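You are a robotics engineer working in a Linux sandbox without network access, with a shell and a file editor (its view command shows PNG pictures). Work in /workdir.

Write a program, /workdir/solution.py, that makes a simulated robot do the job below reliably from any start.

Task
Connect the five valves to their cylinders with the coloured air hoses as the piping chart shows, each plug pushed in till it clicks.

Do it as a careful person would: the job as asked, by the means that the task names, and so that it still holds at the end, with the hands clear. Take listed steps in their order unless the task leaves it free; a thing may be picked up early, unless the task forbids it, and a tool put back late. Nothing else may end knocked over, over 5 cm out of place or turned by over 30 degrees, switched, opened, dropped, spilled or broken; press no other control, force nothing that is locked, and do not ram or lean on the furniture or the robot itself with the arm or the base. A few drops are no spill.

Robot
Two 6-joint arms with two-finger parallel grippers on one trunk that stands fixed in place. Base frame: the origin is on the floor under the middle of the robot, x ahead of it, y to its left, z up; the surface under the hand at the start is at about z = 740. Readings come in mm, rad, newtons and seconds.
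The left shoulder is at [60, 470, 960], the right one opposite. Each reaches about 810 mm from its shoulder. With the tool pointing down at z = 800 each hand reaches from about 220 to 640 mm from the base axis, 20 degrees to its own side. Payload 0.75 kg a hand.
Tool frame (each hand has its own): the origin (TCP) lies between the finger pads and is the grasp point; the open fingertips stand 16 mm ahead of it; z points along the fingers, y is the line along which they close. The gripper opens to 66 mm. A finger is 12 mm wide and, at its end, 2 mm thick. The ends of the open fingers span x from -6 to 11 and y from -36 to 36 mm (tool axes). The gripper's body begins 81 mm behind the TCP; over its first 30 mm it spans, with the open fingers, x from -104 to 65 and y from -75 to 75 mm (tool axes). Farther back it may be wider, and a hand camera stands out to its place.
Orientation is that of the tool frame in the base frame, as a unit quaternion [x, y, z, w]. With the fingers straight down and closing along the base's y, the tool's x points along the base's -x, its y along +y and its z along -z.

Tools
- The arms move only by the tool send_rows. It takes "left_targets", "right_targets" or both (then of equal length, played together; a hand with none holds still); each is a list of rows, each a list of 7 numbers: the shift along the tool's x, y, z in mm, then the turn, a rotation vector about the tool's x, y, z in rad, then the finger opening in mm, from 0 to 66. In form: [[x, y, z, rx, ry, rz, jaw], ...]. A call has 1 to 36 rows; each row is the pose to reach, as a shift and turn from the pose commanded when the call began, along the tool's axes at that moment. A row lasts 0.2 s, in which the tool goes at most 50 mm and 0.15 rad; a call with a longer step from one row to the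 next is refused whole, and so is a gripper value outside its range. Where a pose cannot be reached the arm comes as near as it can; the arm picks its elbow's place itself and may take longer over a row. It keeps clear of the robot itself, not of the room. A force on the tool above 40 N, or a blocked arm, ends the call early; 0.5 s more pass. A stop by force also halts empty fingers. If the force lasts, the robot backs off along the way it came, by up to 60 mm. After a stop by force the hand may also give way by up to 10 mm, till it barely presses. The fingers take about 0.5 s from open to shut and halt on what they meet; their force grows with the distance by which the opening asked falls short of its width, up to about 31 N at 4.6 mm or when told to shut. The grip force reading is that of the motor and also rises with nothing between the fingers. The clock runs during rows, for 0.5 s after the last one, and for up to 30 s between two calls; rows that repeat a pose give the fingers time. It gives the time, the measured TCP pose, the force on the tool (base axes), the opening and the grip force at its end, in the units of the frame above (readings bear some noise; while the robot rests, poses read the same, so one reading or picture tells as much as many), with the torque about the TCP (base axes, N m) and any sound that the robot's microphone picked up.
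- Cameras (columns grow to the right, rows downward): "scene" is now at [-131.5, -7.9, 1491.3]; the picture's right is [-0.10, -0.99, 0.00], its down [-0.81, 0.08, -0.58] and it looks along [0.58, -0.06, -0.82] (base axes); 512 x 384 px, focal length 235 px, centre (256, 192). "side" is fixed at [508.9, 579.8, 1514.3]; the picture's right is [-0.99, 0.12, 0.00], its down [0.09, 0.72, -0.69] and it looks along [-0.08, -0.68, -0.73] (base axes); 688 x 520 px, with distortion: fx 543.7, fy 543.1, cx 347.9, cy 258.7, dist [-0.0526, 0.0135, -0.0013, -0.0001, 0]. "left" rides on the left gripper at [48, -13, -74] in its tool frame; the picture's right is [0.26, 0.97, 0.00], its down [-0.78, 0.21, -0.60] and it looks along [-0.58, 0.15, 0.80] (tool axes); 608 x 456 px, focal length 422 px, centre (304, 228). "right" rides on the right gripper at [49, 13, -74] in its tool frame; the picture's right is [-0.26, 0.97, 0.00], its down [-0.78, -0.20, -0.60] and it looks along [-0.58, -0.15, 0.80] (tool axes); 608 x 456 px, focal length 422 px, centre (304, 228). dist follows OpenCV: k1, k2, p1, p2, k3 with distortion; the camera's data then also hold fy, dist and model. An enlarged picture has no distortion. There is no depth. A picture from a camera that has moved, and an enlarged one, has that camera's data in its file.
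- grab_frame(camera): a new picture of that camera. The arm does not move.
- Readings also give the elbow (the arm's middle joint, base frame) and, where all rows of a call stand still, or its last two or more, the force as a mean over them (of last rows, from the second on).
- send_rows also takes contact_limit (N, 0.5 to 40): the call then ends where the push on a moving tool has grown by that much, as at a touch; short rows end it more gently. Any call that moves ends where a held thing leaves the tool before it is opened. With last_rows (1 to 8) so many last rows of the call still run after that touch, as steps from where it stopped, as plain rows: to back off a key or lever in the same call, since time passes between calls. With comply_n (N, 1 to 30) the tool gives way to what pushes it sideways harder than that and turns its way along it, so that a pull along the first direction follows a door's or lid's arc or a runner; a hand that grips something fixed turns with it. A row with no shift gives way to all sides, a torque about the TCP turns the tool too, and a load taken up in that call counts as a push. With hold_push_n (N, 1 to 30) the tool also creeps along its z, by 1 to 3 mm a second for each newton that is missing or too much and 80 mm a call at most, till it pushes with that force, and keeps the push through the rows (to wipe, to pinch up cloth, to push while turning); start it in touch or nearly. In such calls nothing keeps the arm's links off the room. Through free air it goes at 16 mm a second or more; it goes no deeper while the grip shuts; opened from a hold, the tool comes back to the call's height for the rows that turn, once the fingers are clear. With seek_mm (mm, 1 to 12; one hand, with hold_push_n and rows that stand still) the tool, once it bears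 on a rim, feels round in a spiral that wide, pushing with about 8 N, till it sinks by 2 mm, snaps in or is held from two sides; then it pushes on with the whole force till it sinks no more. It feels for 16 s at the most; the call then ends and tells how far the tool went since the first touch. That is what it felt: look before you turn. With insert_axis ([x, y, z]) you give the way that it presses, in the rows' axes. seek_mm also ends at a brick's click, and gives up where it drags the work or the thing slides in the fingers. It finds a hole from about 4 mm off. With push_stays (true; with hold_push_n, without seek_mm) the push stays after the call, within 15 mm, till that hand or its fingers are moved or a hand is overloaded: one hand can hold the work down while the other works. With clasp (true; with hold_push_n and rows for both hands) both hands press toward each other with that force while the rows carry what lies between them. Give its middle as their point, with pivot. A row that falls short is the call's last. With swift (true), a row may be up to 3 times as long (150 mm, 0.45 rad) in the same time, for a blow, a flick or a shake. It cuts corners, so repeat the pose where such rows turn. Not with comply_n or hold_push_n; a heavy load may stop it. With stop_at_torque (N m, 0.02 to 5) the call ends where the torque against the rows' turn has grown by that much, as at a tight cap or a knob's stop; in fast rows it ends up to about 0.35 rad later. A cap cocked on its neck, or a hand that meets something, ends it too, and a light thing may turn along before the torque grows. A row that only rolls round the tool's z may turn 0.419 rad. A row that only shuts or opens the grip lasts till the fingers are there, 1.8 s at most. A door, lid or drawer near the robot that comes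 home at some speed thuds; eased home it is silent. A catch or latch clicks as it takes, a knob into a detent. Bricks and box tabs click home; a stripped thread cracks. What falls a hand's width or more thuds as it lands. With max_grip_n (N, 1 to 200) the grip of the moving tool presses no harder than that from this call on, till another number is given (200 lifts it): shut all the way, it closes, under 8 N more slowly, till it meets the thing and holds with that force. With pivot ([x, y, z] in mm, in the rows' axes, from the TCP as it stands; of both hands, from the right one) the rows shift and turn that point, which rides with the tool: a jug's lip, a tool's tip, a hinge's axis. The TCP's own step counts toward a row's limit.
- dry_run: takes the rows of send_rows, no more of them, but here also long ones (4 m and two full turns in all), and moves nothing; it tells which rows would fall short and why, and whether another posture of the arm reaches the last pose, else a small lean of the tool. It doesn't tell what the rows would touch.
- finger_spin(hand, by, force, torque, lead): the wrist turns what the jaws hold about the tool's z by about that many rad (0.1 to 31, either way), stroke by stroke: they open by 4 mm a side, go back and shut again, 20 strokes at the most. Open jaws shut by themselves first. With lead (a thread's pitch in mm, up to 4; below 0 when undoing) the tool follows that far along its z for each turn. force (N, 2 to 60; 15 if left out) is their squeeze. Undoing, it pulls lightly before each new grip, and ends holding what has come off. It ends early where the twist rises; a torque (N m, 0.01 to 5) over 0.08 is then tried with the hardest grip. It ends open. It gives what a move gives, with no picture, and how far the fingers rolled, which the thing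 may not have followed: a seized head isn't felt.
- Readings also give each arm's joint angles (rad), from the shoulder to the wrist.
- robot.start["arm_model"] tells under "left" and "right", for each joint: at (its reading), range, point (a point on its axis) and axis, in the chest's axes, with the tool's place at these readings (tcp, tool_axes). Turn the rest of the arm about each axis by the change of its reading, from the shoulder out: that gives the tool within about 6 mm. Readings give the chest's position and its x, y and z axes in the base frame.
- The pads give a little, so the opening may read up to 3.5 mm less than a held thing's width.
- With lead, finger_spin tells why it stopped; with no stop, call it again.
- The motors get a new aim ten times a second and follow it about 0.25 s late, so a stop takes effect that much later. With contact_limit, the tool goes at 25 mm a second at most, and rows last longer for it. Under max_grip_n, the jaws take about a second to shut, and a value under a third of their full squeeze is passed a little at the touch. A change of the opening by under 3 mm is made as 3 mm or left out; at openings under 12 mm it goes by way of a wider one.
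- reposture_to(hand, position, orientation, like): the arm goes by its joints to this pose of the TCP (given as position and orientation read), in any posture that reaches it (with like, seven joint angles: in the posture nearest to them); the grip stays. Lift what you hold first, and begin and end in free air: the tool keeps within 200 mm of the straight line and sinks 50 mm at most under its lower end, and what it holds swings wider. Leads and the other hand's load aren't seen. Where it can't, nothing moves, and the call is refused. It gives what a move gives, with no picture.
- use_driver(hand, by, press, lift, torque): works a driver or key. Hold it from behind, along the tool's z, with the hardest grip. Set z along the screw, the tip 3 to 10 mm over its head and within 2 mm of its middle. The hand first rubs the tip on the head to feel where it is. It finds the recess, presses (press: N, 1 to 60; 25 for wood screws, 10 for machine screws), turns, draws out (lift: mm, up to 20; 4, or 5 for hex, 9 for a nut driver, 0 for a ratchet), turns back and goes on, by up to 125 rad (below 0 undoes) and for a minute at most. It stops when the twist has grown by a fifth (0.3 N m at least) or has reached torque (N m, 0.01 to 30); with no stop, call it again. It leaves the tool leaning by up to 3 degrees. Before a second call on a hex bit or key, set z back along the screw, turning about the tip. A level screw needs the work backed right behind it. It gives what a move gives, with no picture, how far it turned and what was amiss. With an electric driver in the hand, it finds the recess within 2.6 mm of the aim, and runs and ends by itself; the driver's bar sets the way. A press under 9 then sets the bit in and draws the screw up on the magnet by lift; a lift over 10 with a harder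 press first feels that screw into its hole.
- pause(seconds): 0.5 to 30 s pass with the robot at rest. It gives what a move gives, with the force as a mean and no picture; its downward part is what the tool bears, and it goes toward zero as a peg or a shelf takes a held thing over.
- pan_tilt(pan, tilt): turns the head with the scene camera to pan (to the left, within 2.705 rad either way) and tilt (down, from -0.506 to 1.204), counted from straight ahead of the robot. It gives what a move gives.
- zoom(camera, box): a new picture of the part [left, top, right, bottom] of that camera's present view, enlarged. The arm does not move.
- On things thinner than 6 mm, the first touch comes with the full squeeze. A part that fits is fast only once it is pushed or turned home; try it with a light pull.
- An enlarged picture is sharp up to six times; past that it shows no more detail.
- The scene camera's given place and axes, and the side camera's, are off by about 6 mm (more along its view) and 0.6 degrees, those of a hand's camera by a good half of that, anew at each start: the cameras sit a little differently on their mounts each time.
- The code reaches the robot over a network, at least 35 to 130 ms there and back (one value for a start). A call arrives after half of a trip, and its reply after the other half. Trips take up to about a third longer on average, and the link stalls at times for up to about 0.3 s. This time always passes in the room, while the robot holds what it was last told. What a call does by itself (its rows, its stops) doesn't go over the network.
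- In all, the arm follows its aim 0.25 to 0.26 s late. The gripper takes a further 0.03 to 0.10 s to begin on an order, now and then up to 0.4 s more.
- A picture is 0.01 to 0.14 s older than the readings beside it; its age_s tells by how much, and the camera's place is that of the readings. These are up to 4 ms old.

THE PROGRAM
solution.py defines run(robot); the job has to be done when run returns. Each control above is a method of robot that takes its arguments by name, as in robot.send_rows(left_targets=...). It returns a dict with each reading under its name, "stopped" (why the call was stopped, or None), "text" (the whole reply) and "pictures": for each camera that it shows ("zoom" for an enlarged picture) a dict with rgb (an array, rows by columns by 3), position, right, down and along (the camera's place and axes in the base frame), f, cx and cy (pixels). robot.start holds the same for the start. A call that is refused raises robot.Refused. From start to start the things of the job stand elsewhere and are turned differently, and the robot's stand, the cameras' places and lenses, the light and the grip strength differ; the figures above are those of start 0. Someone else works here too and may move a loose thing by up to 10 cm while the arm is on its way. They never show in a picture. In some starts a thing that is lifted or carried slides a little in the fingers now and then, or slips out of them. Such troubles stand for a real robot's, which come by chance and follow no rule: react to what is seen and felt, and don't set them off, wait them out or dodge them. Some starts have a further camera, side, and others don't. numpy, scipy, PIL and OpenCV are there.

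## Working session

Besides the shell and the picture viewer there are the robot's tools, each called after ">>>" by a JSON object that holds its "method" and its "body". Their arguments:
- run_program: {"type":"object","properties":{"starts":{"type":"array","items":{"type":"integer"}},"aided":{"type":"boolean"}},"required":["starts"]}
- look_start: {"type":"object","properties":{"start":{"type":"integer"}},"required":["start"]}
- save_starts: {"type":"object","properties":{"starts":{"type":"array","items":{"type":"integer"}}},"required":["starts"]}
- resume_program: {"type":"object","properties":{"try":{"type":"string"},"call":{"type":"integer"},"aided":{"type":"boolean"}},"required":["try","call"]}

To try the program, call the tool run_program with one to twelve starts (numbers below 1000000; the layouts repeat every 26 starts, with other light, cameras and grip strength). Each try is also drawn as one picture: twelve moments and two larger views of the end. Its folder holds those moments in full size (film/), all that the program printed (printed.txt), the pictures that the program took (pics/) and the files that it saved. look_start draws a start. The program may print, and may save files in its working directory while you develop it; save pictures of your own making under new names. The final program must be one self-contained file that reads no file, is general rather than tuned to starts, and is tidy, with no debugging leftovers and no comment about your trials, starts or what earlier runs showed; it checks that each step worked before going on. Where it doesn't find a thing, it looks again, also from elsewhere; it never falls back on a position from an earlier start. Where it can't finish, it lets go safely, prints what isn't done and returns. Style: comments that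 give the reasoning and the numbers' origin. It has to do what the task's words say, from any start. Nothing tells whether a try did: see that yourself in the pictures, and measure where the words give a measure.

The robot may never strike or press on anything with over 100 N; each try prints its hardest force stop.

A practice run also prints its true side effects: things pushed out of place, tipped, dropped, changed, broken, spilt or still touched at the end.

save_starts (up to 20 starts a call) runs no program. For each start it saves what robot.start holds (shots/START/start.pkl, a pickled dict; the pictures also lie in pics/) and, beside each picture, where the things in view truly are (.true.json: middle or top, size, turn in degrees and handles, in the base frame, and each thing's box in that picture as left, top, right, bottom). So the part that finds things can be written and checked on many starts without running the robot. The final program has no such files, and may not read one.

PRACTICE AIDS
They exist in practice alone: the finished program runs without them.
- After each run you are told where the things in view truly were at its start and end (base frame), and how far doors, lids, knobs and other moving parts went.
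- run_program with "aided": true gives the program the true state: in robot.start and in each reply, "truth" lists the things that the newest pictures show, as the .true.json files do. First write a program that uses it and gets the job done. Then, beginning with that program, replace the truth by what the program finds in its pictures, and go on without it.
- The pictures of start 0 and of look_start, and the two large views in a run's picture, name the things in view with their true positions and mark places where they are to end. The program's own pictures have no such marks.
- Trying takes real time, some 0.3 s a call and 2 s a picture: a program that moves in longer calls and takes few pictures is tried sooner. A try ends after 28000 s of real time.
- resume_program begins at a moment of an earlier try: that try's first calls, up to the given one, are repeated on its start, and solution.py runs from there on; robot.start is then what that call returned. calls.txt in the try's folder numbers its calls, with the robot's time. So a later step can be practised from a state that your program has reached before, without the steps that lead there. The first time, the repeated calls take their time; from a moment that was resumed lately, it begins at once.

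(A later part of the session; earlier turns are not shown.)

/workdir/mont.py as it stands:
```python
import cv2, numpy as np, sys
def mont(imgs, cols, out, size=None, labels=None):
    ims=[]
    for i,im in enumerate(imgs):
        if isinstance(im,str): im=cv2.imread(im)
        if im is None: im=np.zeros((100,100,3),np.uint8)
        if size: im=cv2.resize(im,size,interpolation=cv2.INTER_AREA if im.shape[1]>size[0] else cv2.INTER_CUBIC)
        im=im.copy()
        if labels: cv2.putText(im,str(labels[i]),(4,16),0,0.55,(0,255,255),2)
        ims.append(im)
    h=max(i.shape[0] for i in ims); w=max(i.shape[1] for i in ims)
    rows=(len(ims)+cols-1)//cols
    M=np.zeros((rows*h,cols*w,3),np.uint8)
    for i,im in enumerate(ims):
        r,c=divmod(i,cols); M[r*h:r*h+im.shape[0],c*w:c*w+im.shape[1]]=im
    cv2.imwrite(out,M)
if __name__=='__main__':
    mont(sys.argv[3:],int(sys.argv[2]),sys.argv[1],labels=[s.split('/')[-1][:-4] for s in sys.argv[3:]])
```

```bash
cd /workdir && cat src/p1_geometry.py; cat src/p3_models.py
```

```text
import collections
import contextlib
import itertools

import cv2
import numpy as np
from scipy.optimize import least_squares
from scipy.sparse.csgraph import dijkstra
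from scipy.spatial import KDTree
from scipy.spatial.transform import Rotation

X, Y, Z = np.eye(3)
DEG = np.pi / 180


# ---------------------------------------------------------------- geometry

def unit(v):
    v = np.asarray(v, float)
    return v / (np.linalg.norm(v) + 1e-12)


def wrap(angle):
    return (angle + np.pi) % (2 * np.pi) - np.pi


def spin(axis, angle):
    """Rotation matrix about a unit axis."""
    x, y, z = axis
    c, s = np.cos(angle), np.sin(angle)
    k = 1 - c
    return np.array([[c + x * x * k, x * y * k - z * s, x * z * k + y * s],
                     [x * y * k + z * s, c + y * y * k, y * z * k - x * s],
                     [x * z * k - y * s, y * z * k + x * s, c + z * z * k]])


def nearest_rotation(M):
    u, _, v = np.linalg.svd(M)
    return u @ v


def angle_about(axis, u, v):
    """The turn about an axis that takes u toward v."""
    x, y, z = axis
    across = np.array([y * u[2] - z * u[1], z * u[0] - x * u[2], x * u[1] - y * u[0]])
    return np.arctan2(across @ v, u @ v - (axis @ u) * (axis @ v))


def frame(R=np.eye(3), p=(0, 0, 0)):
    T = np.eye(4)
    T[:3, :3], T[:3, 3] = R, p
    return T


def inverse(T):
    return frame(T[:3, :3].T, -T[:3, :3].T @ T[:3, 3])


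def apply(T, points):
    return np.asarray(points, float) @ T[:3, :3].T + T[:3, 3]


def nudge(x):
    """The frame for six numbers: a shift and a rotation vector."""
    return frame(spin(unit(x[3:6]), np.linalg.norm(x[3:6])), x[:3])


def numbers(T):
    """The reverse of nudge."""
    return np.r_[T[:3, 3], Rotation.from_matrix(T[:3, :3]).as_rotvec()]


def shifted(T, by):
    return frame(T[:3, :3], T[:3, 3] + by)


def between(A, B, share):
    """The pose part of the way from A to B: straight, and turning evenly."""
    return A @ nudge(share * numbers(inverse(A) @ B))


def heading(T):
    return np.arctan2(T[1, 0], T[0, 0])


def spread(shift, turn):
    """Covariance of a nudge from standard deviations in mm and degrees."""
    return np.diag(np.r_[np.broadcast_to(shift, 3), np.broadcast_to(turn, 3) * DEG] ** 2)


class Arm:
    """Kinematics of one arm as its motors see it, in the base frame."""

    JOINTS = [0, 1, 3, 4, 5, 6]  # the readings hold a seventh angle that never moves

    def __init__(self, start, side):
        model = start['arm_model'][side]
        chest = frame(np.array(start['chest axes'], float).T, start['chest position'])
        pick = lambda name: np.array(model[name], float)[self.JOINTS]
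        self.at, self.range = pick('at'), pick('range')
        self.points = apply(chest, pick('point'))
        self.axes = np.array([unit(chest[:3, :3] @ a) for a in pick('axis')])
        self.tool = chest @ frame(nearest_rotation(np.array(model['tool_axes']).T), model['tcp'])
        self.wrist = apply(inverse(self.tool), self.points[4])

    def chain(self, q):
        """The tool's pose, and a point and the direction of each joint's axis."""
        R, t, points, axes = np.eye(3), np.zeros(3), [], []
        for axis, point, angle in zip(self.axes, self.points, q - self.at):
            points.append(R @ point + t)
            axes.append(R @ axis)
            turn = spin(axis, angle)
            t, R = t + R @ (point - turn @ point), R @ turn
        return frame(R, t) @ self.tool, np.array(points), np.array(axes)

    def pose(self, q):
        return self.chain(q)[0]

    def jacobian(self, q, at):
        """Shift of a point on the tool (rows 0-2) and turn (rows 3-5) per radian of each joint."""
        _, points, axes = self.chain(q)
        return np.vstack([np.cross(axes, at - points).T, axes.T])

    def load(self, q):
        """Gravity's torque on each joint in N m, for rough masses at elbow, wrist and gripper."""
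        T, points, axes = self.chain(q)
        weights = ((2, points[2], 7.), (3, points[4], 7.), (6, apply(T, [-10, 0, -120]), 8.))
        torque = np.zeros(6)
        for carriers, place, newtons in weights:
            torque[:carriers] += (np.cross(place - points, -newtons * Z) * axes).sum(1)[:carriers]
        return torque / 1000

    def angles(self, T):
        """Joint angles for a tool pose, elbow up and wrist bent down; None beyond the arm's length."""
        a, at = self.axes, self.at
        shoulder, elbow, wrist = self.points[[1, 2, 4]]
        goal = apply(T, self.wrist) - shoulder
        upper, fore = elbow - shoulder, wrist - elbow
        bend = (goal @ goal - upper @ upper - fore @ fore) / (2 * np.sqrt((upper @ upper) * (fore @ fore)))
        if abs(bend) > 1:
            return None
        d = np.zeros(6)
        d[0] = angle_about(a[0], wrist - shoulder, goal)
        bent = angle_about(a[2], upper, fore)
        d[2] = np.sign(bent) * np.arccos(bend) - bent
        R0, R2 = spin(a[0], d[0]), spin(a[2], d[2])
        d[1] = angle_about(a[1], upper + R2 @ fore, R0.T @ goal)
        rest = (R0 @ spin(a[1], d[1]) @ R2).T @ T[:3, :3] @ self.tool[:3, :3].T
        along = rest @ a[5]
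        tip, tipped = np.arccos(np.clip(a[3] @ along, -1, 1)), angle_about(a[4], a[3], a[5])
        d[4] = max(wrap(at[4] + k * tip - tipped) for k in (1, -1)) - at[4]
        R4 = spin(a[4], d[4])
        d[3] = angle_about(a[3], R4 @ a[5], along)
        d[5] = angle_about(a[5], a[4], (spin(a[3], d[3]) @ R4).T @ rest @ a[4])
        return wrap(at + d)

    def room(self, q):
        """Radians to the nearest joint limit, or to the straight wrist at which the arm sticks."""
        if q is None:
            return -1.
        return min((q - self.range[:, 0]).min(), (self.range[:, 1] - q).min(), q[4] - .2)


# ---------------------------------------------------------------- the things of the job
# All places are in the rack's frame: its origin is the mouth of valve C's port, X goes into the
# ports, Y to the left and Z up. Sizes (mm) are the parts' own, measured in close-up pictures.

PORTS = ('LANE 1', 'LANE 2', 'VALVE A', 'VALVE B', 'VALVE C', 'VALVE D', 'VALVE E', 'LANE 3', 'LANE 4', 'LIFT')
VALVES = range(2, 7)
PORT_Y = np.array([235., 165, 84, 42, 0, -42, -84, -165, -230, -295])
BENCH = -39.3
BLOCK_X, BLOCK_HALF, BLOCK_FOOT = 4.85, 22.7, -31.85  # the block that bears a cylinder's port
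CIRCLE = np.array([[0, np.cos(a), np.sin(a)] for a in np.arange(24) * np.pi / 12])


def rack_edges(eye):
    """Brass rings, labels, blocks and the base plate's edge, as seen from a point."""
    edges, around = Edges(), np.cross(X, CIRCLE)

    def label(x, y, half, low, high, *rest):
        for k, z in ((-1, low), (1, high)):
            edges.line((x, y + k * half, low + 1), (x, y + k * half, high - 1), -k * Y, *rest)
            edges.line((x, y - half + 1, z), (x, y + half - 1, z), -k * Z, *rest)

    for port, y in enumerate(PORT_Y):
        facing = CIRCLE @ unit(eye - y * Y)
        # The brass ring's front rim, its rear rim (often lost in a glint), the grey lip and the bore.
        for x, radius, where, side, weights, accuracy in (
                (0, 8.87, facing < 0, -1, BRASS, .25), (2.64, 9.38, facing > .1, -1, BRASS, .35),
                (0, 4.32, facing < 2, 1, BRASS, .12), (0, 3.25, facing < 2, 1, BRIGHT, .15)):
            edges.add((x, y, 0) + radius * CIRCLE[where], around[where], side * CIRCLE[where], weights, accuracy, .12)
        if port in VALVES:
            label(7.97, y, 12.07, 22.88, 47.02, PAPER, .15, .1)
            continue
        shorter = 25 * (PORTS[port] == 'LIFT')
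        label(BLOCK_X, y, 21.5, 112.7 - shorter, 131.1 - shorter, BRIGHT, .25, .2)
        for k in (-1, 1):
            if k * (eye[1] - y) < BLOCK_HALF - 2:
                corner = np.array([BLOCK_X, y + k * BLOCK_HALF, 0])
                edges.line(corner + (BLOCK_FOOT + 2) * Z, corner + 16 * Z, k * Y, BRIGHT, .4, .1, pitch=4)
        edges.line((BLOCK_X, y - 20, BLOCK_FOOT), (BLOCK_X, y + 20, BLOCK_FOOT), -Z, BRIGHT, .4, .15, pitch=4)
    edges.line((4.17, -335, -39.65), (4.17, 270, -39.65), -Z, GREENISH, .4, .06, pitch=4)
    return edges.table()


# A finger's corners in the tool's axes, y counted outward from its pad: the tip's three corners,
# then the far ends of the edge that leads, of the back edge and of the ridge that faces the camera.
FINGER = np.array([[8.56, -.1, 15.03], [8.11, 1.4, 15.9], [-.32, -.3, 14.1],
                   [-16.62, 4.05, -25.93], [16.68, 18.02, -24.11], [20, 5.4, -39]])


def finger_corners(gap, side):
    return (FINGER + gap / 2 * Y) * [1, side, 1]


def finger_edges(gap):
    edges = Edges()
    for side in (-1, 1):
        heel, back, toe, leading, trailing, _ = finger_corners(gap, side)
        edges.line(heel, toe, Z, BRIGHT, .2, .25, pitch=1)
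        edges.line(toe, leading, -X, BRIGHT, .2, .25, pitch=2)
        edges.line(back, trailing, X + side / 2 * Y, BRIGHT, .2, .25, pitch=2)
    return edges.table()


def finger_hull(gap, side):
    """The finger with its edges drawn on to beyond the picture's border."""
    corners = finger_corners(gap, side)
    tips, ends = corners[[2, 1, 0]], corners[3:]
    return np.vstack([corners, ends + (ends - tips) * [[.9], [.9], [.3]], [[-30, side * 70, -45]]])


# A plug's frame has x toward the tip and its origin in the middle of its 45 mm. From the hose on it has
# a cone, the coloured sleeve by which it is gripped, a steel hexagon and the nipple.
REAR, SHOULDER, GRIP, HEX_REAR, HEX_FRONT, TIP = -22.5, -18.4, -8., 2.2, 9.2, 22.5
REAR_RADIUS, SLEEVE, HEX_RADIUS, NIPPLE = 5., 7.35, 8.5, 3.
LYING = BENCH + 8  # height of a lying plug's axis
HOSE_LENGTH = 453.  # between the plugs' middles
# Colour weights that rise from bench, steel or finger to the sleeve.
COLOURS = {'red': (1, -.6, -.4), 'blue': (-.5, -.5, 1), 'yellow': (.6, .4, -1), 'green': (-1.2, 1.5, -.3),
           'black': (0, -.7, -.3)}
PLUG_HULL = np.vstack([HEX_RADIUS * CIRCLE + x * X for x in (REAR, HEX_FRONT)])


def seat(port):
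    """The frame of a plug that is home: its hexagon meets the port."""
    return frame(p=(-HEX_FRONT, PORT_Y[port], 0))


def plug_edges(eye, colour):
    """Outline of the sleeve, the hexagon and, where it shows, the nipple, as seen from a point."""
    edges, tint, around = Edges(), COLOURS[colour], np.cross(X, CIRCLE)
    aside = np.hypot(eye[1], eye[2]) + 1e-6
    toward = eye * (0, 1, 1) / aside

    def flanks(first, narrow, last, wide, *rest):
        graze = (wide + (wide - narrow) * (eye[0] - last) / (last - first)) / aside
        for k in (-1, 1) if abs(graze) < .9 else ():
            out = graze * toward + k * np.sqrt(1 - graze ** 2) * np.cross(X, toward)
            edges.line(first * X + narrow * out, last * X + wide * out, -out, *rest, pitch=1.3)

    flanks(SHOULDER + 1, SLEEVE, HEX_REAR - 2, SLEEVE, tint, .1, .08)
    flanks(REAR, REAR_RADIUS, SHOULDER, SLEEVE, tint, .15, .08)
    # The cone's wide rim is the outline where the cone faces the eye, else its narrow one.
    wall = CIRCLE @ eye - SLEEVE
    cone = wall - (SLEEVE - REAR_RADIUS) / (SHOULDER - REAR) * (eye[0] - SHOULDER)
    rim = (wall < 0) & (cone > 0)
    edges.add(SHOULDER * X + SLEEVE * CIRCLE[rim], around[rim], -CIRCLE[rim], tint, .1, .08)
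    rim = (cone * (REAR - eye[0]) < 0) & (abs(CIRCLE @ toward) < .7)
    edges.add(REAR * X + REAR_RADIUS * CIRCLE[rim], around[rim], X, tint, .3, .08)
    rim = CIRCLE @ toward > .3 if eye[0] < REAR - aside else []
    edges.add(REAR * X + REAR_RADIUS * CIRCLE[rim], around[rim], X, ANY, .15, .06)
    corners = HEX_RADIUS * CIRCLE[::4]
    faces = CIRCLE[2::4] @ eye - SLEEVE > .1 * np.linalg.norm(eye)
    for i in range(6):
        a, b = corners[i], corners[(i + 1) % 6]
        if faces[i]:
            edges.line(a + HEX_REAR * X, b + HEX_REAR * X, -X, tint, .15, .08, pitch=1.3)
            edges.line(a + HEX_FRONT * X, b + HEX_FRONT * X, -X, ANY, .1, .06, pitch=1.3)
        if faces[i] or faces[i - 1]:
            edges.line(a + HEX_REAR * X, a + HEX_FRONT * X, np.cross(X, a) - a, ANY, .1, .06, pitch=1.6)
    bare = HEX_FRONT + 1 + max(0, (HEX_FRONT - eye[0]) / aside) * 9
    if bare < TIP - 3:
        flanks(bare, NIPPLE, TIP - 1, NIPPLE, ANY, .2, .1)
    return edges.table()


def likeness(rgb, bench):
    """How much each pixel looks like each hose, 0 to 1, by colour ratios that the bench's green calibrates."""
    r, g, b = np.moveaxis(np.log((rgb + 10) / (np.float32(bench) + 10)), -1, 0)
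    u, v = g - r, g - b
    # In (u, v) the bench is at 0, 0; grey -0.26, -0.14; red -1.2, -0.1; blue 0, -0.7;
    # yellow -0.4, 1; green 0.55, 0.3. Black is a grey half as bright as the bench.
    above = lambda value, low, high: np.clip((value - low) / (high - low), 0, 1)
    return {'red': above(u, -.5, -.8) * above(v, .45, .25),
            'blue': above(v, -.28, -.42) * above(u, -.3, -.15),
            'yellow': above(v, .4, .6) * above(abs(u + .4), .35, .22),
            'green': above(u, .15, .3) * above(v, -.05, .05),
            'black': above(g, -.25, -.45) * above(u, -.06, -.14) * above(u, -.5, -.4) * above(abs(v + .12), .22, .15)}


def find_plugs(view, T, like, places, yaws):
    """Lying plugs of one colour as (score, frame), best first, tried with the sleeve at each place and heading.

    The colour counts for a plug on the sleeve and the hose's stub, and against it beside and ahead;
    a clear plug scores 1.4, the same plug taken back to front about 1.
    """
    uv = view.pixels(apply(T, places))
    places = places[(view.margin(uv) > 6) & (sample(like, uv) > .5)][:4000] if len(places) else places
    if not len(places):
        return []
    axis = np.c_[np.cos(yaws), np.sin(yaws), 0 * yaws]
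    ray = places - inverse(T)[:3, 3]
    side = np.cross(axis, (ray / np.linalg.norm(ray, axis=1, keepdims=True))[:, None])
    sine = np.linalg.norm(side, axis=-1, keepdims=True)
    # Seen aslant, the sleeve's round ends cover this much more of its axis.
    side, overhang = side / sine, SLEEVE * np.sqrt(1 - np.minimum(sine, 1) ** 2) / sine

    def mean(alongs, acrosses):
        total = 0
        for along, across in itertools.product(alongs, acrosses):
            uv = view.pixels(apply(T, places[:, None] + along * axis + across * side))
            total = total + np.where(sample(view.hidden, uv) > 0, .5, sample(like, uv))
        return total / len(alongs) / len(acrosses)

    score = (mean((-8, -3, 3, 8), (-5, 0, 5)) - .6 * mean((-8, 0, 8), (-10, 10))
             - .5 * mean((13 + overhang, 17 + overhang), (-4, 0, 4)) - .4 * mean((-17 - overhang,), (-7, 7))
             + .4 * mean((-17 - overhang, -23 - overhang), (0,)))
    plugs = []
    while score.max() > .5 and len(plugs) < 4:
        i, k = np.unravel_index(score.argmax(), score.shape)
        near = np.linalg.norm(places - places[i], axis=1) < 22
        rows, columns = np.nonzero((score > score[i, k] - .04) & near[:, None] & (axis @ axis[k] > .8))
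        way = unit(axis[columns].mean(0))
        plugs.append((score[i, k], frame(spin(Z, np.arctan2(way[1], way[0])), places[rows].mean(0) - GRIP * way)))
        score[near] = 0
    return plugs


def fit_plug(view, colour, T, prior, search=True):
    """Fits a plug near T (plug to camera), after a search through all that the prior allows."""
    pose = lambda x: T @ nudge([*x[:3], 0, *x[4:]]) @ frame(spin(X, x[3]))
    fit = lambda x, reaches: Fit([view], lambda eye: plug_edges(eye, colour), pose, prior, reaches, x)
    if not search:
        return fit(None, [4, 3, 2, 2])
    doubt, firmness = np.sqrt(np.diag(prior)), np.linalg.inv(prior)
    ray, per_pixel = T[:3, :3].T @ unit(T[:3, 3]), T[2, 3] / view.f
    matcher = Matcher(view, int(3 * doubt[:3].max() / per_pixel * .7))
    moves = matcher.shifts @ T[:2, :3] * per_pixel

    def tries(deviation, step):
        """Steps of a size that shifts the outline by 3 pixels when it is 100 mm from the camera."""
        step *= T[2, 3] / 100
        return np.arange(-round(2 * deviation / step), round(2 * deviation / step) + 1) * step

    starts = []
    for roll in np.arange(-30, 30, 10) * DEG:
        edges, found = plug_edges(inverse(pose([0, 0, 0, roll, 0, 0]))[:3, 3], colour), []
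        for depth, pitch, yaw in itertools.product(tries(np.sqrt(ray @ prior[:3, :3] @ ray), 4),
                                                   tries(doubt[4], 3 * DEG), tries(doubt[5], 4 * DEG)):
            x = np.r_[depth * ray, roll, pitch, yaw]
            places = x[:3] + moves
            odd = ((places @ firmness[:3, :3]) * places).sum(-1) + x[3:] @ firmness[3:, 3:] @ x[3:]
            scores = matcher.scores(edges, pose(x)) - .004 * odd
            found.append((scores.max(), *places.reshape(-1, 3)[scores.argmax()], *x[3:]))
        starts.append(max(found))
    fits = [(score, fit(x, [3, 2, 2])) for score, *x in sorted(starts)[-3:]]
    return max(fits, key=lambda f: f[0] + f[1].share / 2)[1]


def find_hose(view, colour, T):
    """The frame on a bare hose that lies near the frame T (to camera), or None.

    The camera looks along the hose, so only its heading and its place across are sought.
    """
    ground = view.pixels(apply(T, np.mgrid[-50:35:3, -45:46:3, -8:-7].reshape(3, -1).T))
    ground = ground[(view.margin(ground) > 1) & (sample(view.hidden, ground) == 0)]
    if len(ground) < 50:
        return None
    like = likeness(view.rgb, np.median(sample(view.rgb, ground), 0))[colour]
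    like = np.where(view.hidden > 0, np.float32(.4), like)
    stretch = np.mgrid[-18:19:3, -2:3:2, -5:-4].reshape(3, -1).T  # 5 mm lower than a plug's axis
    tries = [frame(spin(Z, yaw), (GRIP, across, 0)) for yaw in np.arange(-30, 31, 3) * DEG for across in range(-24, 25)]
    scores = np.array([sample(like, view.pixels(apply(T @ F, stretch))).mean() - abs(F[1, 3]) / 400 for F in tries])
    if scores.max() < .55:
        return None
    F = np.mean([F for F, score in zip(tries, scores) if score > scores.max() - .04], 0)
    return T @ frame(spin(Z, heading(F)), F[:3, 3]) @ frame(p=-GRIP * X)


def box(xs, ys, zs):
    return np.array([xs, ys, zs], float).T


# What the rack fills, as boxes of lowest and highest corner.
RACK_BOXES = np.array([box((4, 80), (-335, 275), (-40, -31)), box((4, 80), (-108, 108), (-31, 60))]
                      + [box(xs, (y - half, y + half), (-31, top - 25 * (name == 'LIFT')))
                         for port, (name, y) in enumerate(zip(PORTS, PORT_Y)) if port not in VALVES
                         for xs, half, top in (((4, 52), 23, 135), ((18, 38), 10, 165))])
```

```bash
cd /workdir && cat src/p2_vision.py; cat sum.sh; ls runs | tail -30; ./sum.sh runs/030_start48 runs/030_start49 runs/030_start31 runs/030_start51
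```

```text
# ---------------------------------------------------------------- fitting edge models to pictures

# Weights of red, green and blue that rise across an edge; ANY takes a change of any kind.
BRIGHT = np.ones(3) / 3
BRASS = np.array([.5, .5, -1])
PAPER = np.array([2.3, .3, -1.6])  # warm white on bluish grey
GREENISH = np.array([-1., 2, -1])
ANY = np.zeros(3)


def sample(image, uv):
    """Values at pixel coordinates in which the first pixel spans 0 to 1."""
    grid = (np.asarray(uv, np.float32) - .5).reshape(-1, uv.shape[-2] if uv.ndim > 2 else 1, 2)
    values = cv2.remap(image, grid[..., 0], grid[..., 1], cv2.INTER_LINEAR, borderMode=cv2.BORDER_REPLICATE)
    return values.reshape(uv.shape[:-1] + image.shape[2:])


class View:
    """A picture with its lens, and a mask of what the robot's own parts hide."""

    def __init__(self, picture):
        self.rgb = cv2.GaussianBlur(np.asarray(picture['rgb'], np.float32)[..., :3], (0, 0), .7)
        self.f = float(picture['f'])
        self.centre = np.array([picture['cx'], picture['cy']], float)
        self.size = np.array(self.rgb.shape[1::-1])
        axes = np.array([picture['right'], picture['down'], picture['along']], float).T
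        self.pose = frame(nearest_rotation(axes), picture['position'])
        self.hidden = np.zeros(self.rgb.shape[:2], np.uint8)

    def pixels(self, points):
        return self.centre + self.f * points[..., :2] / np.maximum(points[..., 2:], 1.)

    def margin(self, uv):
        return np.minimum(uv, self.size - uv).min(-1)

    def outline(self, points, image, value, grow=0):
        """Paints the convex hull of points (camera frame), grown by some pixels."""
        hull = cv2.convexHull(np.clip(16 * (self.pixels(points) - .5), -1e5, 1e5).astype(np.int32))
        cv2.fillConvexPoly(image, hull, value, shift=4)
        if grow:
            cv2.polylines(image, [hull], True, value, 2 * grow, shift=4)

    def hide(self, points, grow):
        self.outline(points, self.hidden, 255, grow)


class Edges:
    """Points on the edges of a model.

    Each has a tangent, a side toward which the weighted colour rises, the model's accuracy
    there (mm) and the least step that counts (as a share of the brightness).
    """

    def __init__(self):
        self.rows = []

    def add(self, points, tangents, sides, weights, accuracy, least):
        n = len(points)
        self.rows.append(np.c_[points, np.broadcast_to(tangents, (n, 3)), np.broadcast_to(sides, (n, 3)),
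                               np.tile([*weights, accuracy, least], (n, 1))])

    def line(self, a, b, side, *rest, pitch=2.5):
        a, b = np.array(a, float), np.array(b, float)
        n = max(2, int(np.linalg.norm(b - a) / pitch))
        self.add(a + np.outer((np.arange(n) + .5) / n, b - a), unit(b - a), side, *rest)

    def table(self):
        return np.vstack(self.rows)


POINT, TANGENT, SIDE, WEIGHTS = (np.s_[:, i:i + 3] for i in (0, 3, 6, 9))
ACCURACY, LEAST = np.s_[:, 12], np.s_[:, 13]


def project_edges(view, edges, T):
    """The edges in sight, with their pixels, their normals and the pixels per mm."""
    points = apply(T, edges[POINT])
    uv = view.pixels(points)
    tangent, side = (view.pixels(points + .1 * edges[k] @ T[:3, :3].T) - uv for k in (TANGENT, SIDE))
    normal = tangent[:, ::-1] * [1, -1]
    normal *= (np.sign((normal * side).sum(1)) / (np.linalg.norm(normal, axis=1) + 1e-9))[:, None]
    seen = (points[:, 2] > 25) & (view.margin(uv) > 4) & (sample(view.hidden, uv) == 0)
    return edges[seen], uv[seen], normal[seen], view.f / points[seen, 2]


def rise(steps, weights):
    """The weighted size of colour steps."""
    if weights.ndim == 1:
        return steps @ weights if weights.any() else np.sqrt(np.einsum('...i,...i', steps, steps)) / 1.7
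    return np.where(weights.any(-1), (steps * weights).sum(-1), np.linalg.norm(steps, axis=-1) / 1.7)


def find_edges(view, edges, uv, normal, reach):
    """How far along its normal each edge shows in the picture, and whether it shows at all."""
    half = int(np.ceil(2 * reach)) + 6
    t = np.arange(-half, half + 1) * .5
    line = uv[:, None] + t[:, None] * normal[:, None]
    profile = sum(sample(view.rgb, line + k * normal[:, None, ::-1] * [1, -1]) for k in (-1, 0, 1)) / 3
    mean = (profile[:, :-2] + profile[:, 1:-1] + profile[:, 2:]) / 3
    ahead, behind, t = mean[:, 4:], mean[:, :-4], t[3:-3]
    # The peak is taken on the plain step: dividing by the brightness would drag it to the dark side.
    step = rise(ahead - behind, edges[WEIGHTS][:, None])
    strength = (step / ((ahead + behind).mean(-1) / 2 + 10) / edges[LEAST][:, None])[:, 1:-1]
    peak = (step[:, 1:-1] >= step[:, :-2]) & (step[:, 1:-1] > step[:, 2:]) & (strength > 1)
    score = peak * (np.minimum(strength, 4) * np.exp(-(t[1:-1] / (reach + .5)) ** 2) + 1e-4 * strength)
    k, rows = score.argmax(1) + 1, np.arange(len(edges))
    a, b, c = step[rows, k - 1], step[rows, k], step[rows, k + 1]
    return t[k] + .25 * (a - c) / np.minimum(a - 2 * b + c, -1e-6), score.max(1) > 0


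class Fit:
    """Lays an edge model on pictures of one camera.

    `pose(x)` takes the model to the camera's frame, x has the covariance `prior` about zero,
    and `model(eye)` gives the edges as seen from a point. The search narrows through `reaches`
    (pixels). `info` is what the pictures alone tell about x, `share` the part of the edges met.
    """

    def __init__(self, views, model, pose, prior, reaches, x=None):
        self.x = np.zeros(len(prior)) if x is None else np.array(x, float)
        self.info, self.met = 0 * prior, np.zeros(0, bool)
        self.firmness = np.linalg.inv(prior)
        probes = np.diag(np.sqrt(np.diag(prior)) * 1e-3)
        for reach in reaches:
            T = pose(self.x)
            edges, near = model(inverse(T)[:3, 3]), [pose(self.x + e) for e in probes]
            rows = [self.measure(view, edges, T, near, reach) for view in views]
            miss, found, noise, slopes = (np.concatenate(column) for column in zip(*rows))
            if len(miss) < 4:
                self.met = np.zeros(len(miss), bool)
                break
            self.solve(miss, found, noise, slopes / np.diag(probes), reach)
        self.pose = pose(self.x)
        self.cov = np.linalg.inv(self.info + self.firmness)
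        self.count = int(self.met.sum())
        self.share = self.count / max(len(self.met), 1)

    @staticmethod
    def measure(view, edges, T, near, reach):
        edges, uv, normal, scale = project_edges(view, edges, T)
        if not len(edges):
            return np.zeros(0), np.zeros(0, bool), np.zeros(0), np.zeros((0, len(near)))
        miss, found = find_edges(view, edges, uv, normal, reach)
        slopes = [((view.pixels(apply(N, edges[POINT])) - uv) * normal).sum(1) for N in near]
        return miss, found, np.hypot(edges[ACCURACY] * scale, .25), np.array(slopes).T

    def solve(self, miss, found, noise, J, reach):
        """Weighted least squares that trusts far misses less and less."""
        step = np.zeros(len(self.x))
        for slack in reach / np.array([2, 4, 8, 8]):
            doubt = ((J @ step - miss) / np.maximum(1.5 * noise, slack)) ** 2
            # Neighbouring points err together, so four of them count as one.
            weight = found / (1 + doubt) ** 2 / np.maximum(noise, slack / 2) ** 2 / 4
            self.info = J.T @ (weight[:, None] * J)
            step = np.linalg.solve(self.info + self.firmness, J.T @ (weight * miss) - self.firmness @ self.x)
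        self.x = self.x + step
        self.met = found & (abs(J @ step - miss) < 2.5 * noise)


class Matcher:
    """Scores a model's edges at every shift of the picture, up to a reach in pixels."""

    def __init__(self, view, reach, stride=1):
        self.view, self.reach, self.stride, self.maps = view, reach, stride, {}
        smooth = cv2.GaussianBlur(view.rgb, (0, 0), .6 + stride / 2)
        scale = 4 * (view.hidden == 0) / (smooth.mean(-1) + 10)
        self.slopes = [g * np.float32(scale[..., None]) for g in np.gradient(smooth, axis=(1, 0))]
        steps = np.arange(-reach, reach + 1, stride)
        self.shifts = np.stack(np.meshgrid(steps, steps), -1)

    def response(self, weights, least, direction):
        """How well each pixel shows an edge of one kind whose normal points in one of 24 directions."""
        key = weights, least, direction
        if key not in self.maps:
            (du, dv), c, s = self.slopes, float(np.cos(direction * np.pi / 12)), float(np.sin(direction * np.pi / 12))
            along, across = (rise(g, np.float32(weights)) for g in (c * du + s * dv, c * dv - s * du))
            # Strong edges count a little more, which centres the match on them.
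            strength = np.maximum(along - 1.5 * abs(across), 0) / float(least)
            self.maps[key] = np.pad(strength / (strength + 1), self.reach)
        return self.maps[key]

    def scores(self, edges, T):
        edges, uv, normal, _ = project_edges(self.view, edges, T)
        total, span = np.zeros(self.shifts.shape[:2], np.float32), 2 * self.reach + 1
        directions = np.round(np.arctan2(normal[:, 1], normal[:, 0]) * 12 / np.pi).astype(int) % 24
        for (u, v), weights, least, direction in zip(uv.astype(int).tolist(), edges[WEIGHTS].tolist(),
                                                     edges[LEAST].tolist(), directions.tolist()):
            response = self.response(tuple(weights), least, direction if any(weights) else direction % 12)
            total += response[v:v + span:self.stride, u:u + span:self.stride]
        return total / max(len(edges), 20)

    def best(self, edges, T):
        """The best score and its shift."""
        scores = self.scores(edges, T)
        return scores.max(), self.shifts.reshape(-1, 2)[scores.argmax()]
#!/bin/bash
# one line per step
python3 - "$@" <<'PY'
import sys,re
for run in sys.argv[1:]:
    print('==',run);cur=''
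    for l in open(run+'/dev.txt'):
        m=re.match(r'\[(\d+) \d+s\] +(.*)',l)
        if not m: continue
        n,t=m.groups();t=re.sub(r'(-?\d+)\.\d*',r'\1',t) if 'crowd' not in t else t;t=re.sub(r' +',' ',t).replace('[ ','[').replace(' ]',']')
        if t.startswith('TAKE'):
            if cur: print(cur)
            t=re.sub(r'(-?\d+)\.\d*([ \]])',r'\1\2',t.split('crowd')[0])+'cr'+t.split('crowd')[1]
            cur=n+' '+re.sub(r' pitch \S+| -3[01]\]',lambda m:']' if ']' in m.group() else '',t[5:]).replace('VALVE ','').replace('LANE ','L').replace('lean ','l').replace('roll ','r').replace('yaw ','').replace('left','L').replace('right','R').replace('cost ','c')
        elif t.startswith('LAY'): cur+=' '+re.sub(r' pitch \S+| -3\d\]',lambda m:']' if ']' in m.group() else '',t).replace('yaw ','')
        elif t.startswith('PLUG'): cur+=' PLUG'+(' far'+t.split('far')[1].replace(' -31','') if 'None' not in t else '')
        elif t.startswith('push'): cur+=' +' if 'True' in t else ' x'
        elif t.startswith('PRINT'): cur+=' !'+t.split(': ',1)[-1][:45]
        elif t.startswith('STOPPED'): cur+=' STOP'
        elif t.startswith('SEATED'): cur+=' OK'
        elif 'heard' in t and 'snap' not in t: cur+=' <'+t[:30]+'>'
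    print(cur)
PY
027_start13
027_start16
027_start19
027_start21
027_start24
028_start13
028_start14
028_start15
028_start16
028_start17
028_start18
028_start19
028_start20
028_start21
028_start22
028_start23
028_start24
029_start22
030_start27
030_start29
030_start30
030_start31
030_start34
030_start35
030_start38
030_start42
030_start46
030_start48
030_start49
030_start51
== runs/030_start48
31 R black D [-212 -247] -90 l40 r0 cr 0.00 c215 PLUG far [-185 -377] x + OK
99 R black LIFT [-205 -61] -169 l0 r0 back BARE cr 0.00 c10 LAY [-145 -137] -102 SWING
123 R black LIFT [-207 -111] -150 l0 r0 back BARE cr 0.00 c2 !something is in the way of a finger
146 R black LIFT [-196 -86] -160 l0 r0 back BARE cr 0.00 c12 !the fingers shut to 0 mm
170 R green E [-41 -112] -87 l0 r-36 back cr 0.00 c88 LAY [-167 -152] -87 
194 R green E [-168 -155] -107 l40 r0 cr 0.00 c180 PLUG far [-150 -424] x + OK
261 R green L4 [-167 -414] -73 l40 r0 cr 0.00 c-197 PLUG + OK
303 R black LIFT [-233 -94] -170 l0 r0 back BARE cr 1.00 c192 !something is in the way of a finger STOP
322 L red A [-130 98] 95 l0 r0 cr 0.00 c215 LAY [-141 258] 95 
343 L red A [-143 261] 95 l40 r0 cr 0.00 c43 PLUG far [-130 354] + OK
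394 L red L1 [-168 407] 70 l40 r12 cr 0.00 c-183 PLUG x + OK
455 R yellow L2 [-107 -316] -88 l40 r0 cr 0.00 c216 PLUG far [-125 -180] x x x + OK
561 R yellow C [-138 -183] -84 l40 r0 cr 0.00 c-200 PLUG + OK
604 R blue B [-231 -214] -92 l40 r-12 cr 0.00 c231 PLUG far [-150 -298] + OK
655 R blue L3 [-267 -260] -94 l0 r-18 cr 0.00 c-120 LAY [-193 -260] -94 
676 R blue L3 [-197 -265] -76 l40 r0 cr 0.00 c-195 PLUG + OK
717 R black LIFT [-233 -91] -165 l0 r0 back BARE cr 0.00 c175 !the fingers shut to 1 mm
734 R black LIFT [-232 -90] -166 l0 r0 back BARE cr 0.00 c304 !the fingers shut to 1 mm
751 R black LIFT [-205 -79] -165 l0 r0 back BARE cr 0.00 c368 LAY [-147 -139] -102 SWING
775 R black LIFT [-235 -130] -164 l0 r0 back BARE cr 0.00 c240 LAY [-175 -170] -102 SWING
799 R black LIFT [-158 -350] -76 l40 r0 cr 0.00 c106 PLUG x x + OK
== runs/030_start49
31 L yellow C [-14 149] 42 l40 r-12 cr 0.00 c79 !it lies awkwardly
42 R yellow C [-82 -15] 86 l15 r0 BARE cr 0.00 c99 LAY [-219 144] 86 
63 L yellow C [-132 215] 21 l0 r0 BARE cr 0.00 c229 LAY [-219 255] 21 
84 R green E [-38 -161] -80 l40 r24 cr 0.00 c116 PLUG far [-150 -424] + OK
136 R green L4 [-204 -411] -80 l40 r0 cr 0.00 c-200 PLUG + OK
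178 L red A [-53 320] 81 l40 r-12 cr 0.00 c151 PLUG far [-130 354] + OK
231 L red L1 [-161 394] 66 l40 r18 cr 1.00 c-63 LAY [-141 354] 66 
253 L red L1 [-173 384] 72 l40 r0 cr 1.00 c-70 !something is in the way of a finger
272 L red L1 [-197 163] 138 l0 r0 back BARE cr 0.00 c4 LAY [-153 187] 102 SWING
296 L red L1 [-194 332] 90 l0 r0 BARE cr 0.00 c-29 LAY [-141 252] 90 
317 L red L1 [-209 408] 90 l40 r0 cr 0.00 c-100 PLUG x x + OK
395 L yellow C [-223 341] 81 l40 r0 cr 0.00 c304 PLUG far [-150 340] + OK
443 L yellow L2 [-198 324] 77 l40 r0 cr 0.00 c-200 PLUG + OK
483 R black D [-118 -334] -75 l40 r0 cr 0.00 c168 PLUG far [-150 -382] x + OK
558 R black LIFT [-170 -381] -76 l40 r0 cr 0.00 c-194 PLUG + OK
601 R blue B [-222 -207] -81 l40 r0 cr 0.00 c275 PLUG far [-150 -298] + OK
650 R blue L3 [-181 -290] -78 l40 r0 cr 0.00 c-200 PLUG + OK
== runs/030_start31
31 R black D [-256 -325] -90 l40 r0 cr 0.00 c197 PLUG far [-150 -382] <heard: thud> + OK
79 R black LIFT [-163 -374] -74 l40 r0 cr 0.01 c-187 PLUG + OK
121 L red A [-113 119] 92 l0 r0 cr 0.00 c205 LAY [-193 239] 92 
145 L red A [-197 241] 98 l40 r0 cr 0.00 c72 PLUG far [-130 354] + OK
197 L red L1 [-203 403] 78 l40 r12 cr 0.00 c-184 PLUG + OK
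240 R blue B [-131 -464] -71 l15 r0 BARE cr 0.00 c256 LAY [-193 -424] -71 
261 R blue B [-179 -508] -81 l40 r0 cr 0.00 c69 PLUG far [-150 -298] + OK
310 R blue L3 [-166 -281] -70 l40 r0 cr 0.00 c-200 PLUG + OK
353 L yellow C [-78 157] 86 l0 r0 cr 0.00 c263 LAY [-141 277] 86 
376 R green E [-131 -54] -85 l0 r0 BARE cr 0.00 c316 LAY [-141 -134] -85  STOP
399 R green E [-160 -322] -88 l40 r0 cr 0.00 c33 PLUG far [-150 -424] + OK
447 R green L4 [-173 -412] -74 l40 r0 cr 0.00 c-194 PLUG + OK
489 L yellow C [-152 259] 104 l40 r-12 cr 0.00 c254 PLUG far [-150 340] x STOP + OK
569 L yellow L2 [-175 332] 81 l40 r0 cr 0.00 c-200 PLUG + OK
== runs/030_start51
31 L red A [-27 175] 90 l0 r36 back cr 0.00 c-60 LAY [-115 255] 90 
55 L red A [-117 253] 96 l40 r0 cr 0.00 c-5 PLUG far [-130 354] + OK
107 L red L1 [-187 410] 75 l40 r24 cr 0.00 c-163 PLUG + OK
150 R green E [-69 -363] -89 l40 r12 cr 0.00 c36 PLUG far [-150 -424] + OK
199 R green L4 [-172 -416] -75 l40 r0 cr 0.00 c-196 PLUG + OK
240 L yellow C [-103 204] 96 l20 r0 cr 0.00 c196 LAY [-115 284] 96 
263 L yellow C [-119 286] 107 l40 r-12 cr 0.00 c40 PLUG far [-150 340] + OK
317 L yellow L2 [-142 327] 72 l40 r0 cr 0.00 c-200 PLUG + OK
358 R black D [-255 -158] -99 l20 r0 cr 1.00 c345 !something is in the way of a finger
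377 R black D [-255 -158] -99 l40 r0 cr 1.00 c432 !something is in the way of a finger
396 L black D [-174 284] 78 l0 r0 cr 0.00 c244 STOP !stopped in row 1 (left hand): the force on th
413 R black D [-224 -0] -94 l0 r0 BARE cr 0.00 c296 LAY [-167 -160] -94 
434 R black D [-203 -336] -94 l40 r0 cr 0.00 c171 PLUG far [-150 -382] x + OK
501 R black LIFT [-177 -369] -79 l40 r0 cr 0.00 c-193 PLUG + OK
542 R blue B [-237 -255] -83 l40 r0 cr 0.00 c290 PLUG far [-150 -298] x + OK
609 R blue L3 [-208 -294] -85 l40 r0 cr 0.00 c-200 PLUG + OK
```

```bash
cd /workdir && ls runs/030_start48/d*_survey.jpg | head -30; python3 mont.py v/a.png 3 $(ls runs/030_start48/d*_survey.jpg | sed -n '2,7p;17,22p'); awk -F'[][ ]' '$2>=99 && $2<=170' runs/030_start48/dev.txt | cut -c1-200
```

```text
runs/030_start48/d0007_survey.jpg
runs/030_start48/d0031_survey.jpg
runs/030_start48/d0099_survey.jpg
runs/030_start48/d0123_survey.jpg
runs/030_start48/d0146_survey.jpg
runs/030_start48/d0170_survey.jpg
runs/030_start48/d0194_survey.jpg
runs/030_start48/d0261_survey.jpg
runs/030_start48/d0303_survey.jpg
runs/030_start48/d0322_survey.jpg
runs/030_start48/d0343_survey.jpg
runs/030_start48/d0394_survey.jpg
runs/030_start48/d0455_survey.jpg
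runs/030_start48/d0561_survey.jpg
runs/030_start48/d0604_survey.jpg
runs/030_start48/d0655_survey.jpg
runs/030_start48/d0676_survey.jpg
runs/030_start48/d0717_survey.jpg
runs/030_start48/d0734_survey.jpg
runs/030_start48/d0751_survey.jpg
runs/030_start48/d0775_survey.jpg
runs/030_start48/d0799_survey.jpg
runs/030_start48/d0887_survey.jpg
[99 166s] TAKE right black LIFT [-205.2  -61.6  -31.3] yaw -169 pitch 0.0 lean 0 roll 0 back BARE crowd 0.00 cost 10
[101 176s]  spot [-205.7  -59.   -31.3] yaw -166 pitch -0.0 moved [-0.5  2.5 -0. ]
[103 178s]  spot [-205.5  -59.6  -31.3] yaw -169 pitch -0.0 moved [ 0.2 -0.6 -0. ]
[110 186s]  took gap 1.5 held [4.1 0.  8. ] lean 180.0 skew -0.0
[110 186s] LAY [-145.7 -137.7  -31.3] yaw -102 pitch 0.0 SWING
[123 208s] TAKE right black LIFT [-207.5 -111.5  -31.3] yaw -150 pitch 0.0 lean 0 roll 0 back BARE crowd 0.00 cost 2
[125 221s]  spot [-214.  -100.3  -31.3] yaw -145 pitch -0.0 moved [-6.4 11.1 -0. ]
[127 222s]  spot [-220.7  -90.2  -31.3] yaw -132 pitch -0.0 moved [-6.7 10.1 -0. ]
[129 224s]  spot [-233.3  -78.7  -31.3] yaw -145 pitch -0.0 moved [-12.6  11.6  -0. ]
[131 226s]  spot [-223.2  -93.   -31.3] yaw -150 pitch -0.0 moved [ 10.1 -14.3  -0. ]
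[139 235s] PRINT Setback with the black hose for LIFT: something is in the way of a finger
[146 242s] TAKE right black LIFT [-196.5  -86.6  -31.3] yaw -160 pitch 0.0 lean 0 roll 0 back BARE crowd 0.00 cost 12
[148 255s]  spot [-200.1  -76.8  -31.3] yaw -156 pitch -0.0 moved [-3.5  9.8 -0. ]
[150 257s]  spot [-202.8  -70.6  -31.3] yaw -147 pitch -0.0 moved [-2.7  6.2 -0. ]
[152 258s]  spot [-207.2  -63.8  -31.3] yaw -141 pitch -0.0 moved [-4.5  6.8 -0. ]
[154 260s]  spot [-198.4  -74.2  -31.3] yaw -153 pitch -0.0 moved [  8.8 -10.4  -0. ]
[163 270s] PRINT Setback with the black hose for LIFT: the fingers shut to 0 mm
[170 278s] TAKE right green VALVE E [ -41.6 -112.   -31.3] yaw -87 pitch 0.0 lean 0 roll -36 back  crowd 0.00 cost 88
```

View /workdir/v/a.png

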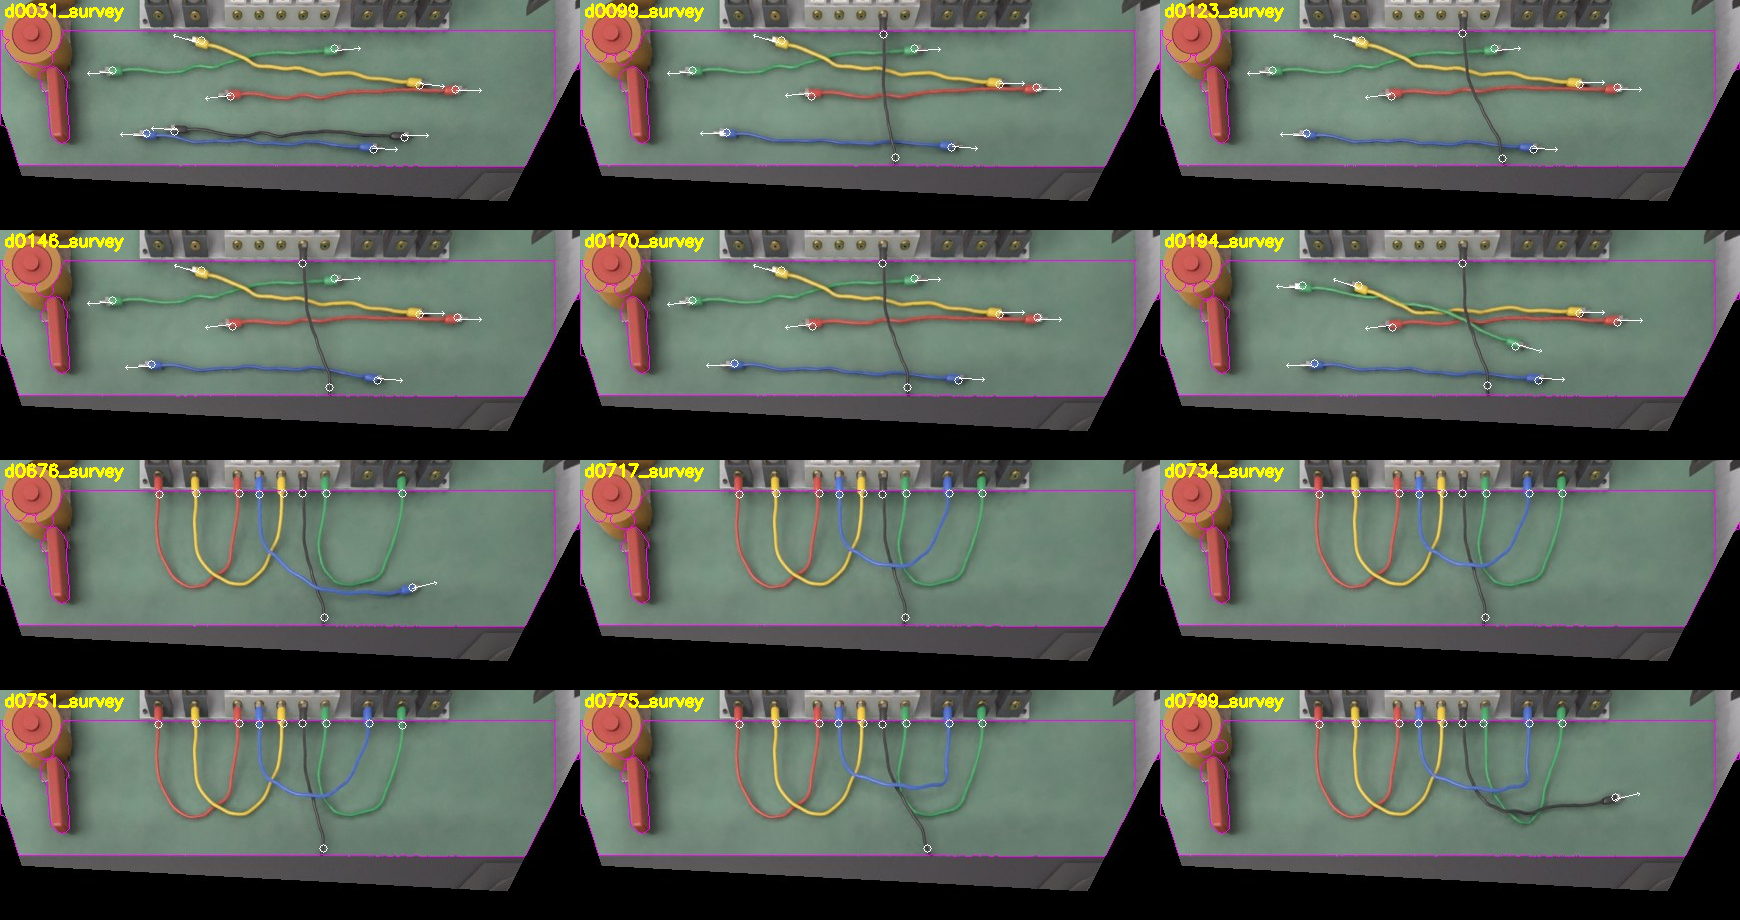

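```bash
cd /workdir && awk -F'[][ ]' '$2>=31 && $2<=62' runs/030_start48/dev.txt | grep -v "     tip" | cut -c1-200; ls runs/030_start48/film | head -20; ls runs/030_start48/pics | sed -n '20,60p' | tr '\n' ' '; echo; awk -F'[][ ]' '$2>=31 && $2<=62' runs/030_start31/dev.txt | grep -v "     tip" | cut -c1-200
```

```text
[31 53s] TAKE right black VALVE D [-212.  -247.   -31.3] yaw -90 pitch 0.0 lean 40 roll 0   crowd 0.00 cost 215
[33 64s]     search share 0.78 x [ 3.1 -0.4 -3. ] [-0.8 -2.2 -1.2]
[33 64s]  spot [-212.4 -250.1  -34.3] yaw -91 pitch 2.2 moved [-0.4 -3.1 -3. ]
[35 67s]     search share 0.81 x [-1.8 -0.2  1.8] [1.4 0.2 0. ]
[35 67s]  spot [-212.6 -248.3  -32.6] yaw -91 pitch 1.9 moved [-0.2  1.9  1.7]
[42 75s]  took gap 14.0 held [ 6.1  0.  10.2] lean 41.9 skew 0.0
[42 75s] PLUG black VALVE D 0.0 far [-185.  -377.   -31.3]
[43 75s]     search share 0.78 x [-4.7 -0.1  2.2] [3.7 1.5 0.3]
[43 75s]  felt held [ 7.9 -0.2  5.3] lean 43.4 skew 0.3 share 0.78
[44 80s]   carried [-186.9 -449.5  109.5] err [-1.8 -2.5 -1.3] F [ 6.5  2.5 -2.9]
[45 84s]   carried [-185.2 -446.9  450.7] err [-0.2  0.1 -0. ] F [-4.4 -2.9 -6.8]
[46 91s]   carried [ -89.6 -347.8  451.6] err [ 0.4 -0.2  0.9] F [-4.7 -0.4 -6.2]
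[47 97s]   carried [-167.3 -256.9  451.5] err [0.6 0.1 0.8] F [-3.6 -0.7 -5.4]
[49 102s]   carried [-166.9 -258.1  375.7] err [ 1.1 -1.   0.1] F [7.1 0.1 3.6]
[50 107s]   carried [-129.5  -47.7  229. ] err [-0.1 -0.7  0.3] F [-5.3 -5.1 -2.5]
[51 112s]   carried [-79.5  -5.8 117.8] err [0.4 1.2 1.1] F [-3.2 -5.3  1.6]
[52 117s]   carried [-83.7 -40.7   3.2] err [0.8 1.3 1.2] F [-0.2  0.   3.7]
[53 117s]   align tip [-61.4   1.8   3.1] dir -0.0 -0.1 held [ 8.1 -0.1  5.4] lean 43.4 skew 0.3 share 0.75 rack True fix [ 0.2 -0.4 -0. ] [-0.  0.  0.]
[58 121s]   align tip [-17.    0.1  -1. ] dir 0.2 0.2 held [ 8.1 -0.1  5.4] lean 43.3 skew 0.2 share 0.77 rack True fix [ 0.  -0.2  0.2] [-0.1  0.1 -0.1]
[61 124s]   align tip [-8.3  0.5  0.4] dir 0.3 0.3 held [ 8.  -0.1  5.4] lean 43.2 skew 0.1 share 0.82 rack True fix [ 0.1 -0.3  0.3] [-0.1  0.1 -0.1]
00_0s.png
01_33s.png
02_91s.png
03_138s.png
04_197s.png
05_290s.png
06_468s.png
07_648s.png
08_806s.png
09_942s.png
10_1162s.png
11_1335s.png
010_left.png 013_left.json 013_left.png 015_left.json 015_left.png 018_left.json 018_left.png 020_left.json 020_left.png 023_right.json 023_right.png 025_right.json 025_right.png 028_right.json 028_right.png 031_right.json 031_right.png 034_right.json 034_right.png 037_zoom.json 037_zoom.png 038_zoom.json 038_zoom.png 039_zoom.json 039_zoom.png 042_right.json 042_right.png 044_right.json 044_right.png 054_right.json 054_right.png 069_right.json 069_right.png 074_right.json 074_right.png 078_right.json 078_right.png 089_right.json 089_right.png 095_right.json 095_right.png 
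[31 52s] TAKE right black VALVE D [-256.  -325.   -31.3] yaw -90 pitch 0.0 lean 40 roll 0   crowd 0.00 cost 197
[33 67s]     search share 0.87 x [-1.7  0.5 -3.2] [-18.6  -2.2  -0.6]
[33 67s]  spot [-255.5 -323.3  -34.5] yaw -91 pitch 2.2 moved [ 0.5  1.7 -3.2]
[35 70s]     search share 0.85 x [-1.3  0.4  1.7] [-18.5   0.3   0.3]
[35 70s]  spot [-255.  -321.9  -32.8] yaw -90 pitch 1.9 moved [0.4 1.4 1.6]
[42 78s]  took gap 13.3 held [ 5.3  0.  10.9] lean 41.0 skew 0.0
[42 78s] PLUG black VALVE D 0.0 far [-150.  -382.   -31.3]
[43 78s]     search share 0.72 x [-4.  -0.   1.9] [-19.6   1.4   0.4]
[43 78s]  felt held [ 6.9 -0.1  6.7] lean 42.4 skew 0.4 share 0.72
[44 82s]   carried [-186.7 -460.8  110.1] err [-1.7 -0.7 -0.7] F [ 0.8  0.6 -5.3]
[45 87s] heard: thud
[45 87s]   carried [-186.2 -461.4  452.8] err [-1.2 -1.4  2.1] F [-6.  -2.1 -8. ]
[46 94s]   carried [ -89.3 -356.3  451.5] err [0.7 0.1 0.8] F [-5.2  0.8 -6.2]
[47 100s]   carried [-132.2 -262.5  451. ] err [ 0.7 -0.4  0.3] F [-6.8  0.3 -8.5]
[49 105s]   carried [-131.9 -261.7  373.9] err [ 1.2  0.4 -1.7] F [ 8.3 -0.8  3.9]
[50 109s]   carried [-105.2  -52.3  231. ] err [-0.3 -0.3  2.3] F [-6.  -4.1 -1.6]
[51 114s]   carried [-78.  -12.1 117.5] err [ 1.9 -0.2  0.8] F [-3.  -4.8  1.5]
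[52 119s]   carried [-83.8 -43.3   2.3] err [ 0.7 -1.2  0.3] F [0.  0.6 2.3]
[53 119s]   align tip [-62.   -0.9   1.8] dir -0.2 0.4 held [ 7.  -0.1  6.8] lean 42.2 skew 0.3 share 0.75 rack True fix [ 0.7 -0.6  0.4] [-0.1  0.1 -0.1]
[58 124s]   align tip [-17.6   0.5  -0.6] dir 0.1 -0.4 held [ 7.  -0.   6.8] lean 42.2 skew 0.3 share 0.78 rack True fix [ 0.5 -0.4  0.3] [-0.   0.  -0.2]
[61 126s]   align tip [-8.1  1.1 -0.2] dir 0.0 -0.3 held [ 7.1 -0.   6.8] lean 42.2 skew 0.3 share 0.76 rack True fix [ 0.7 -0.6  0.4] [ 0.   0.  -0.2]
```

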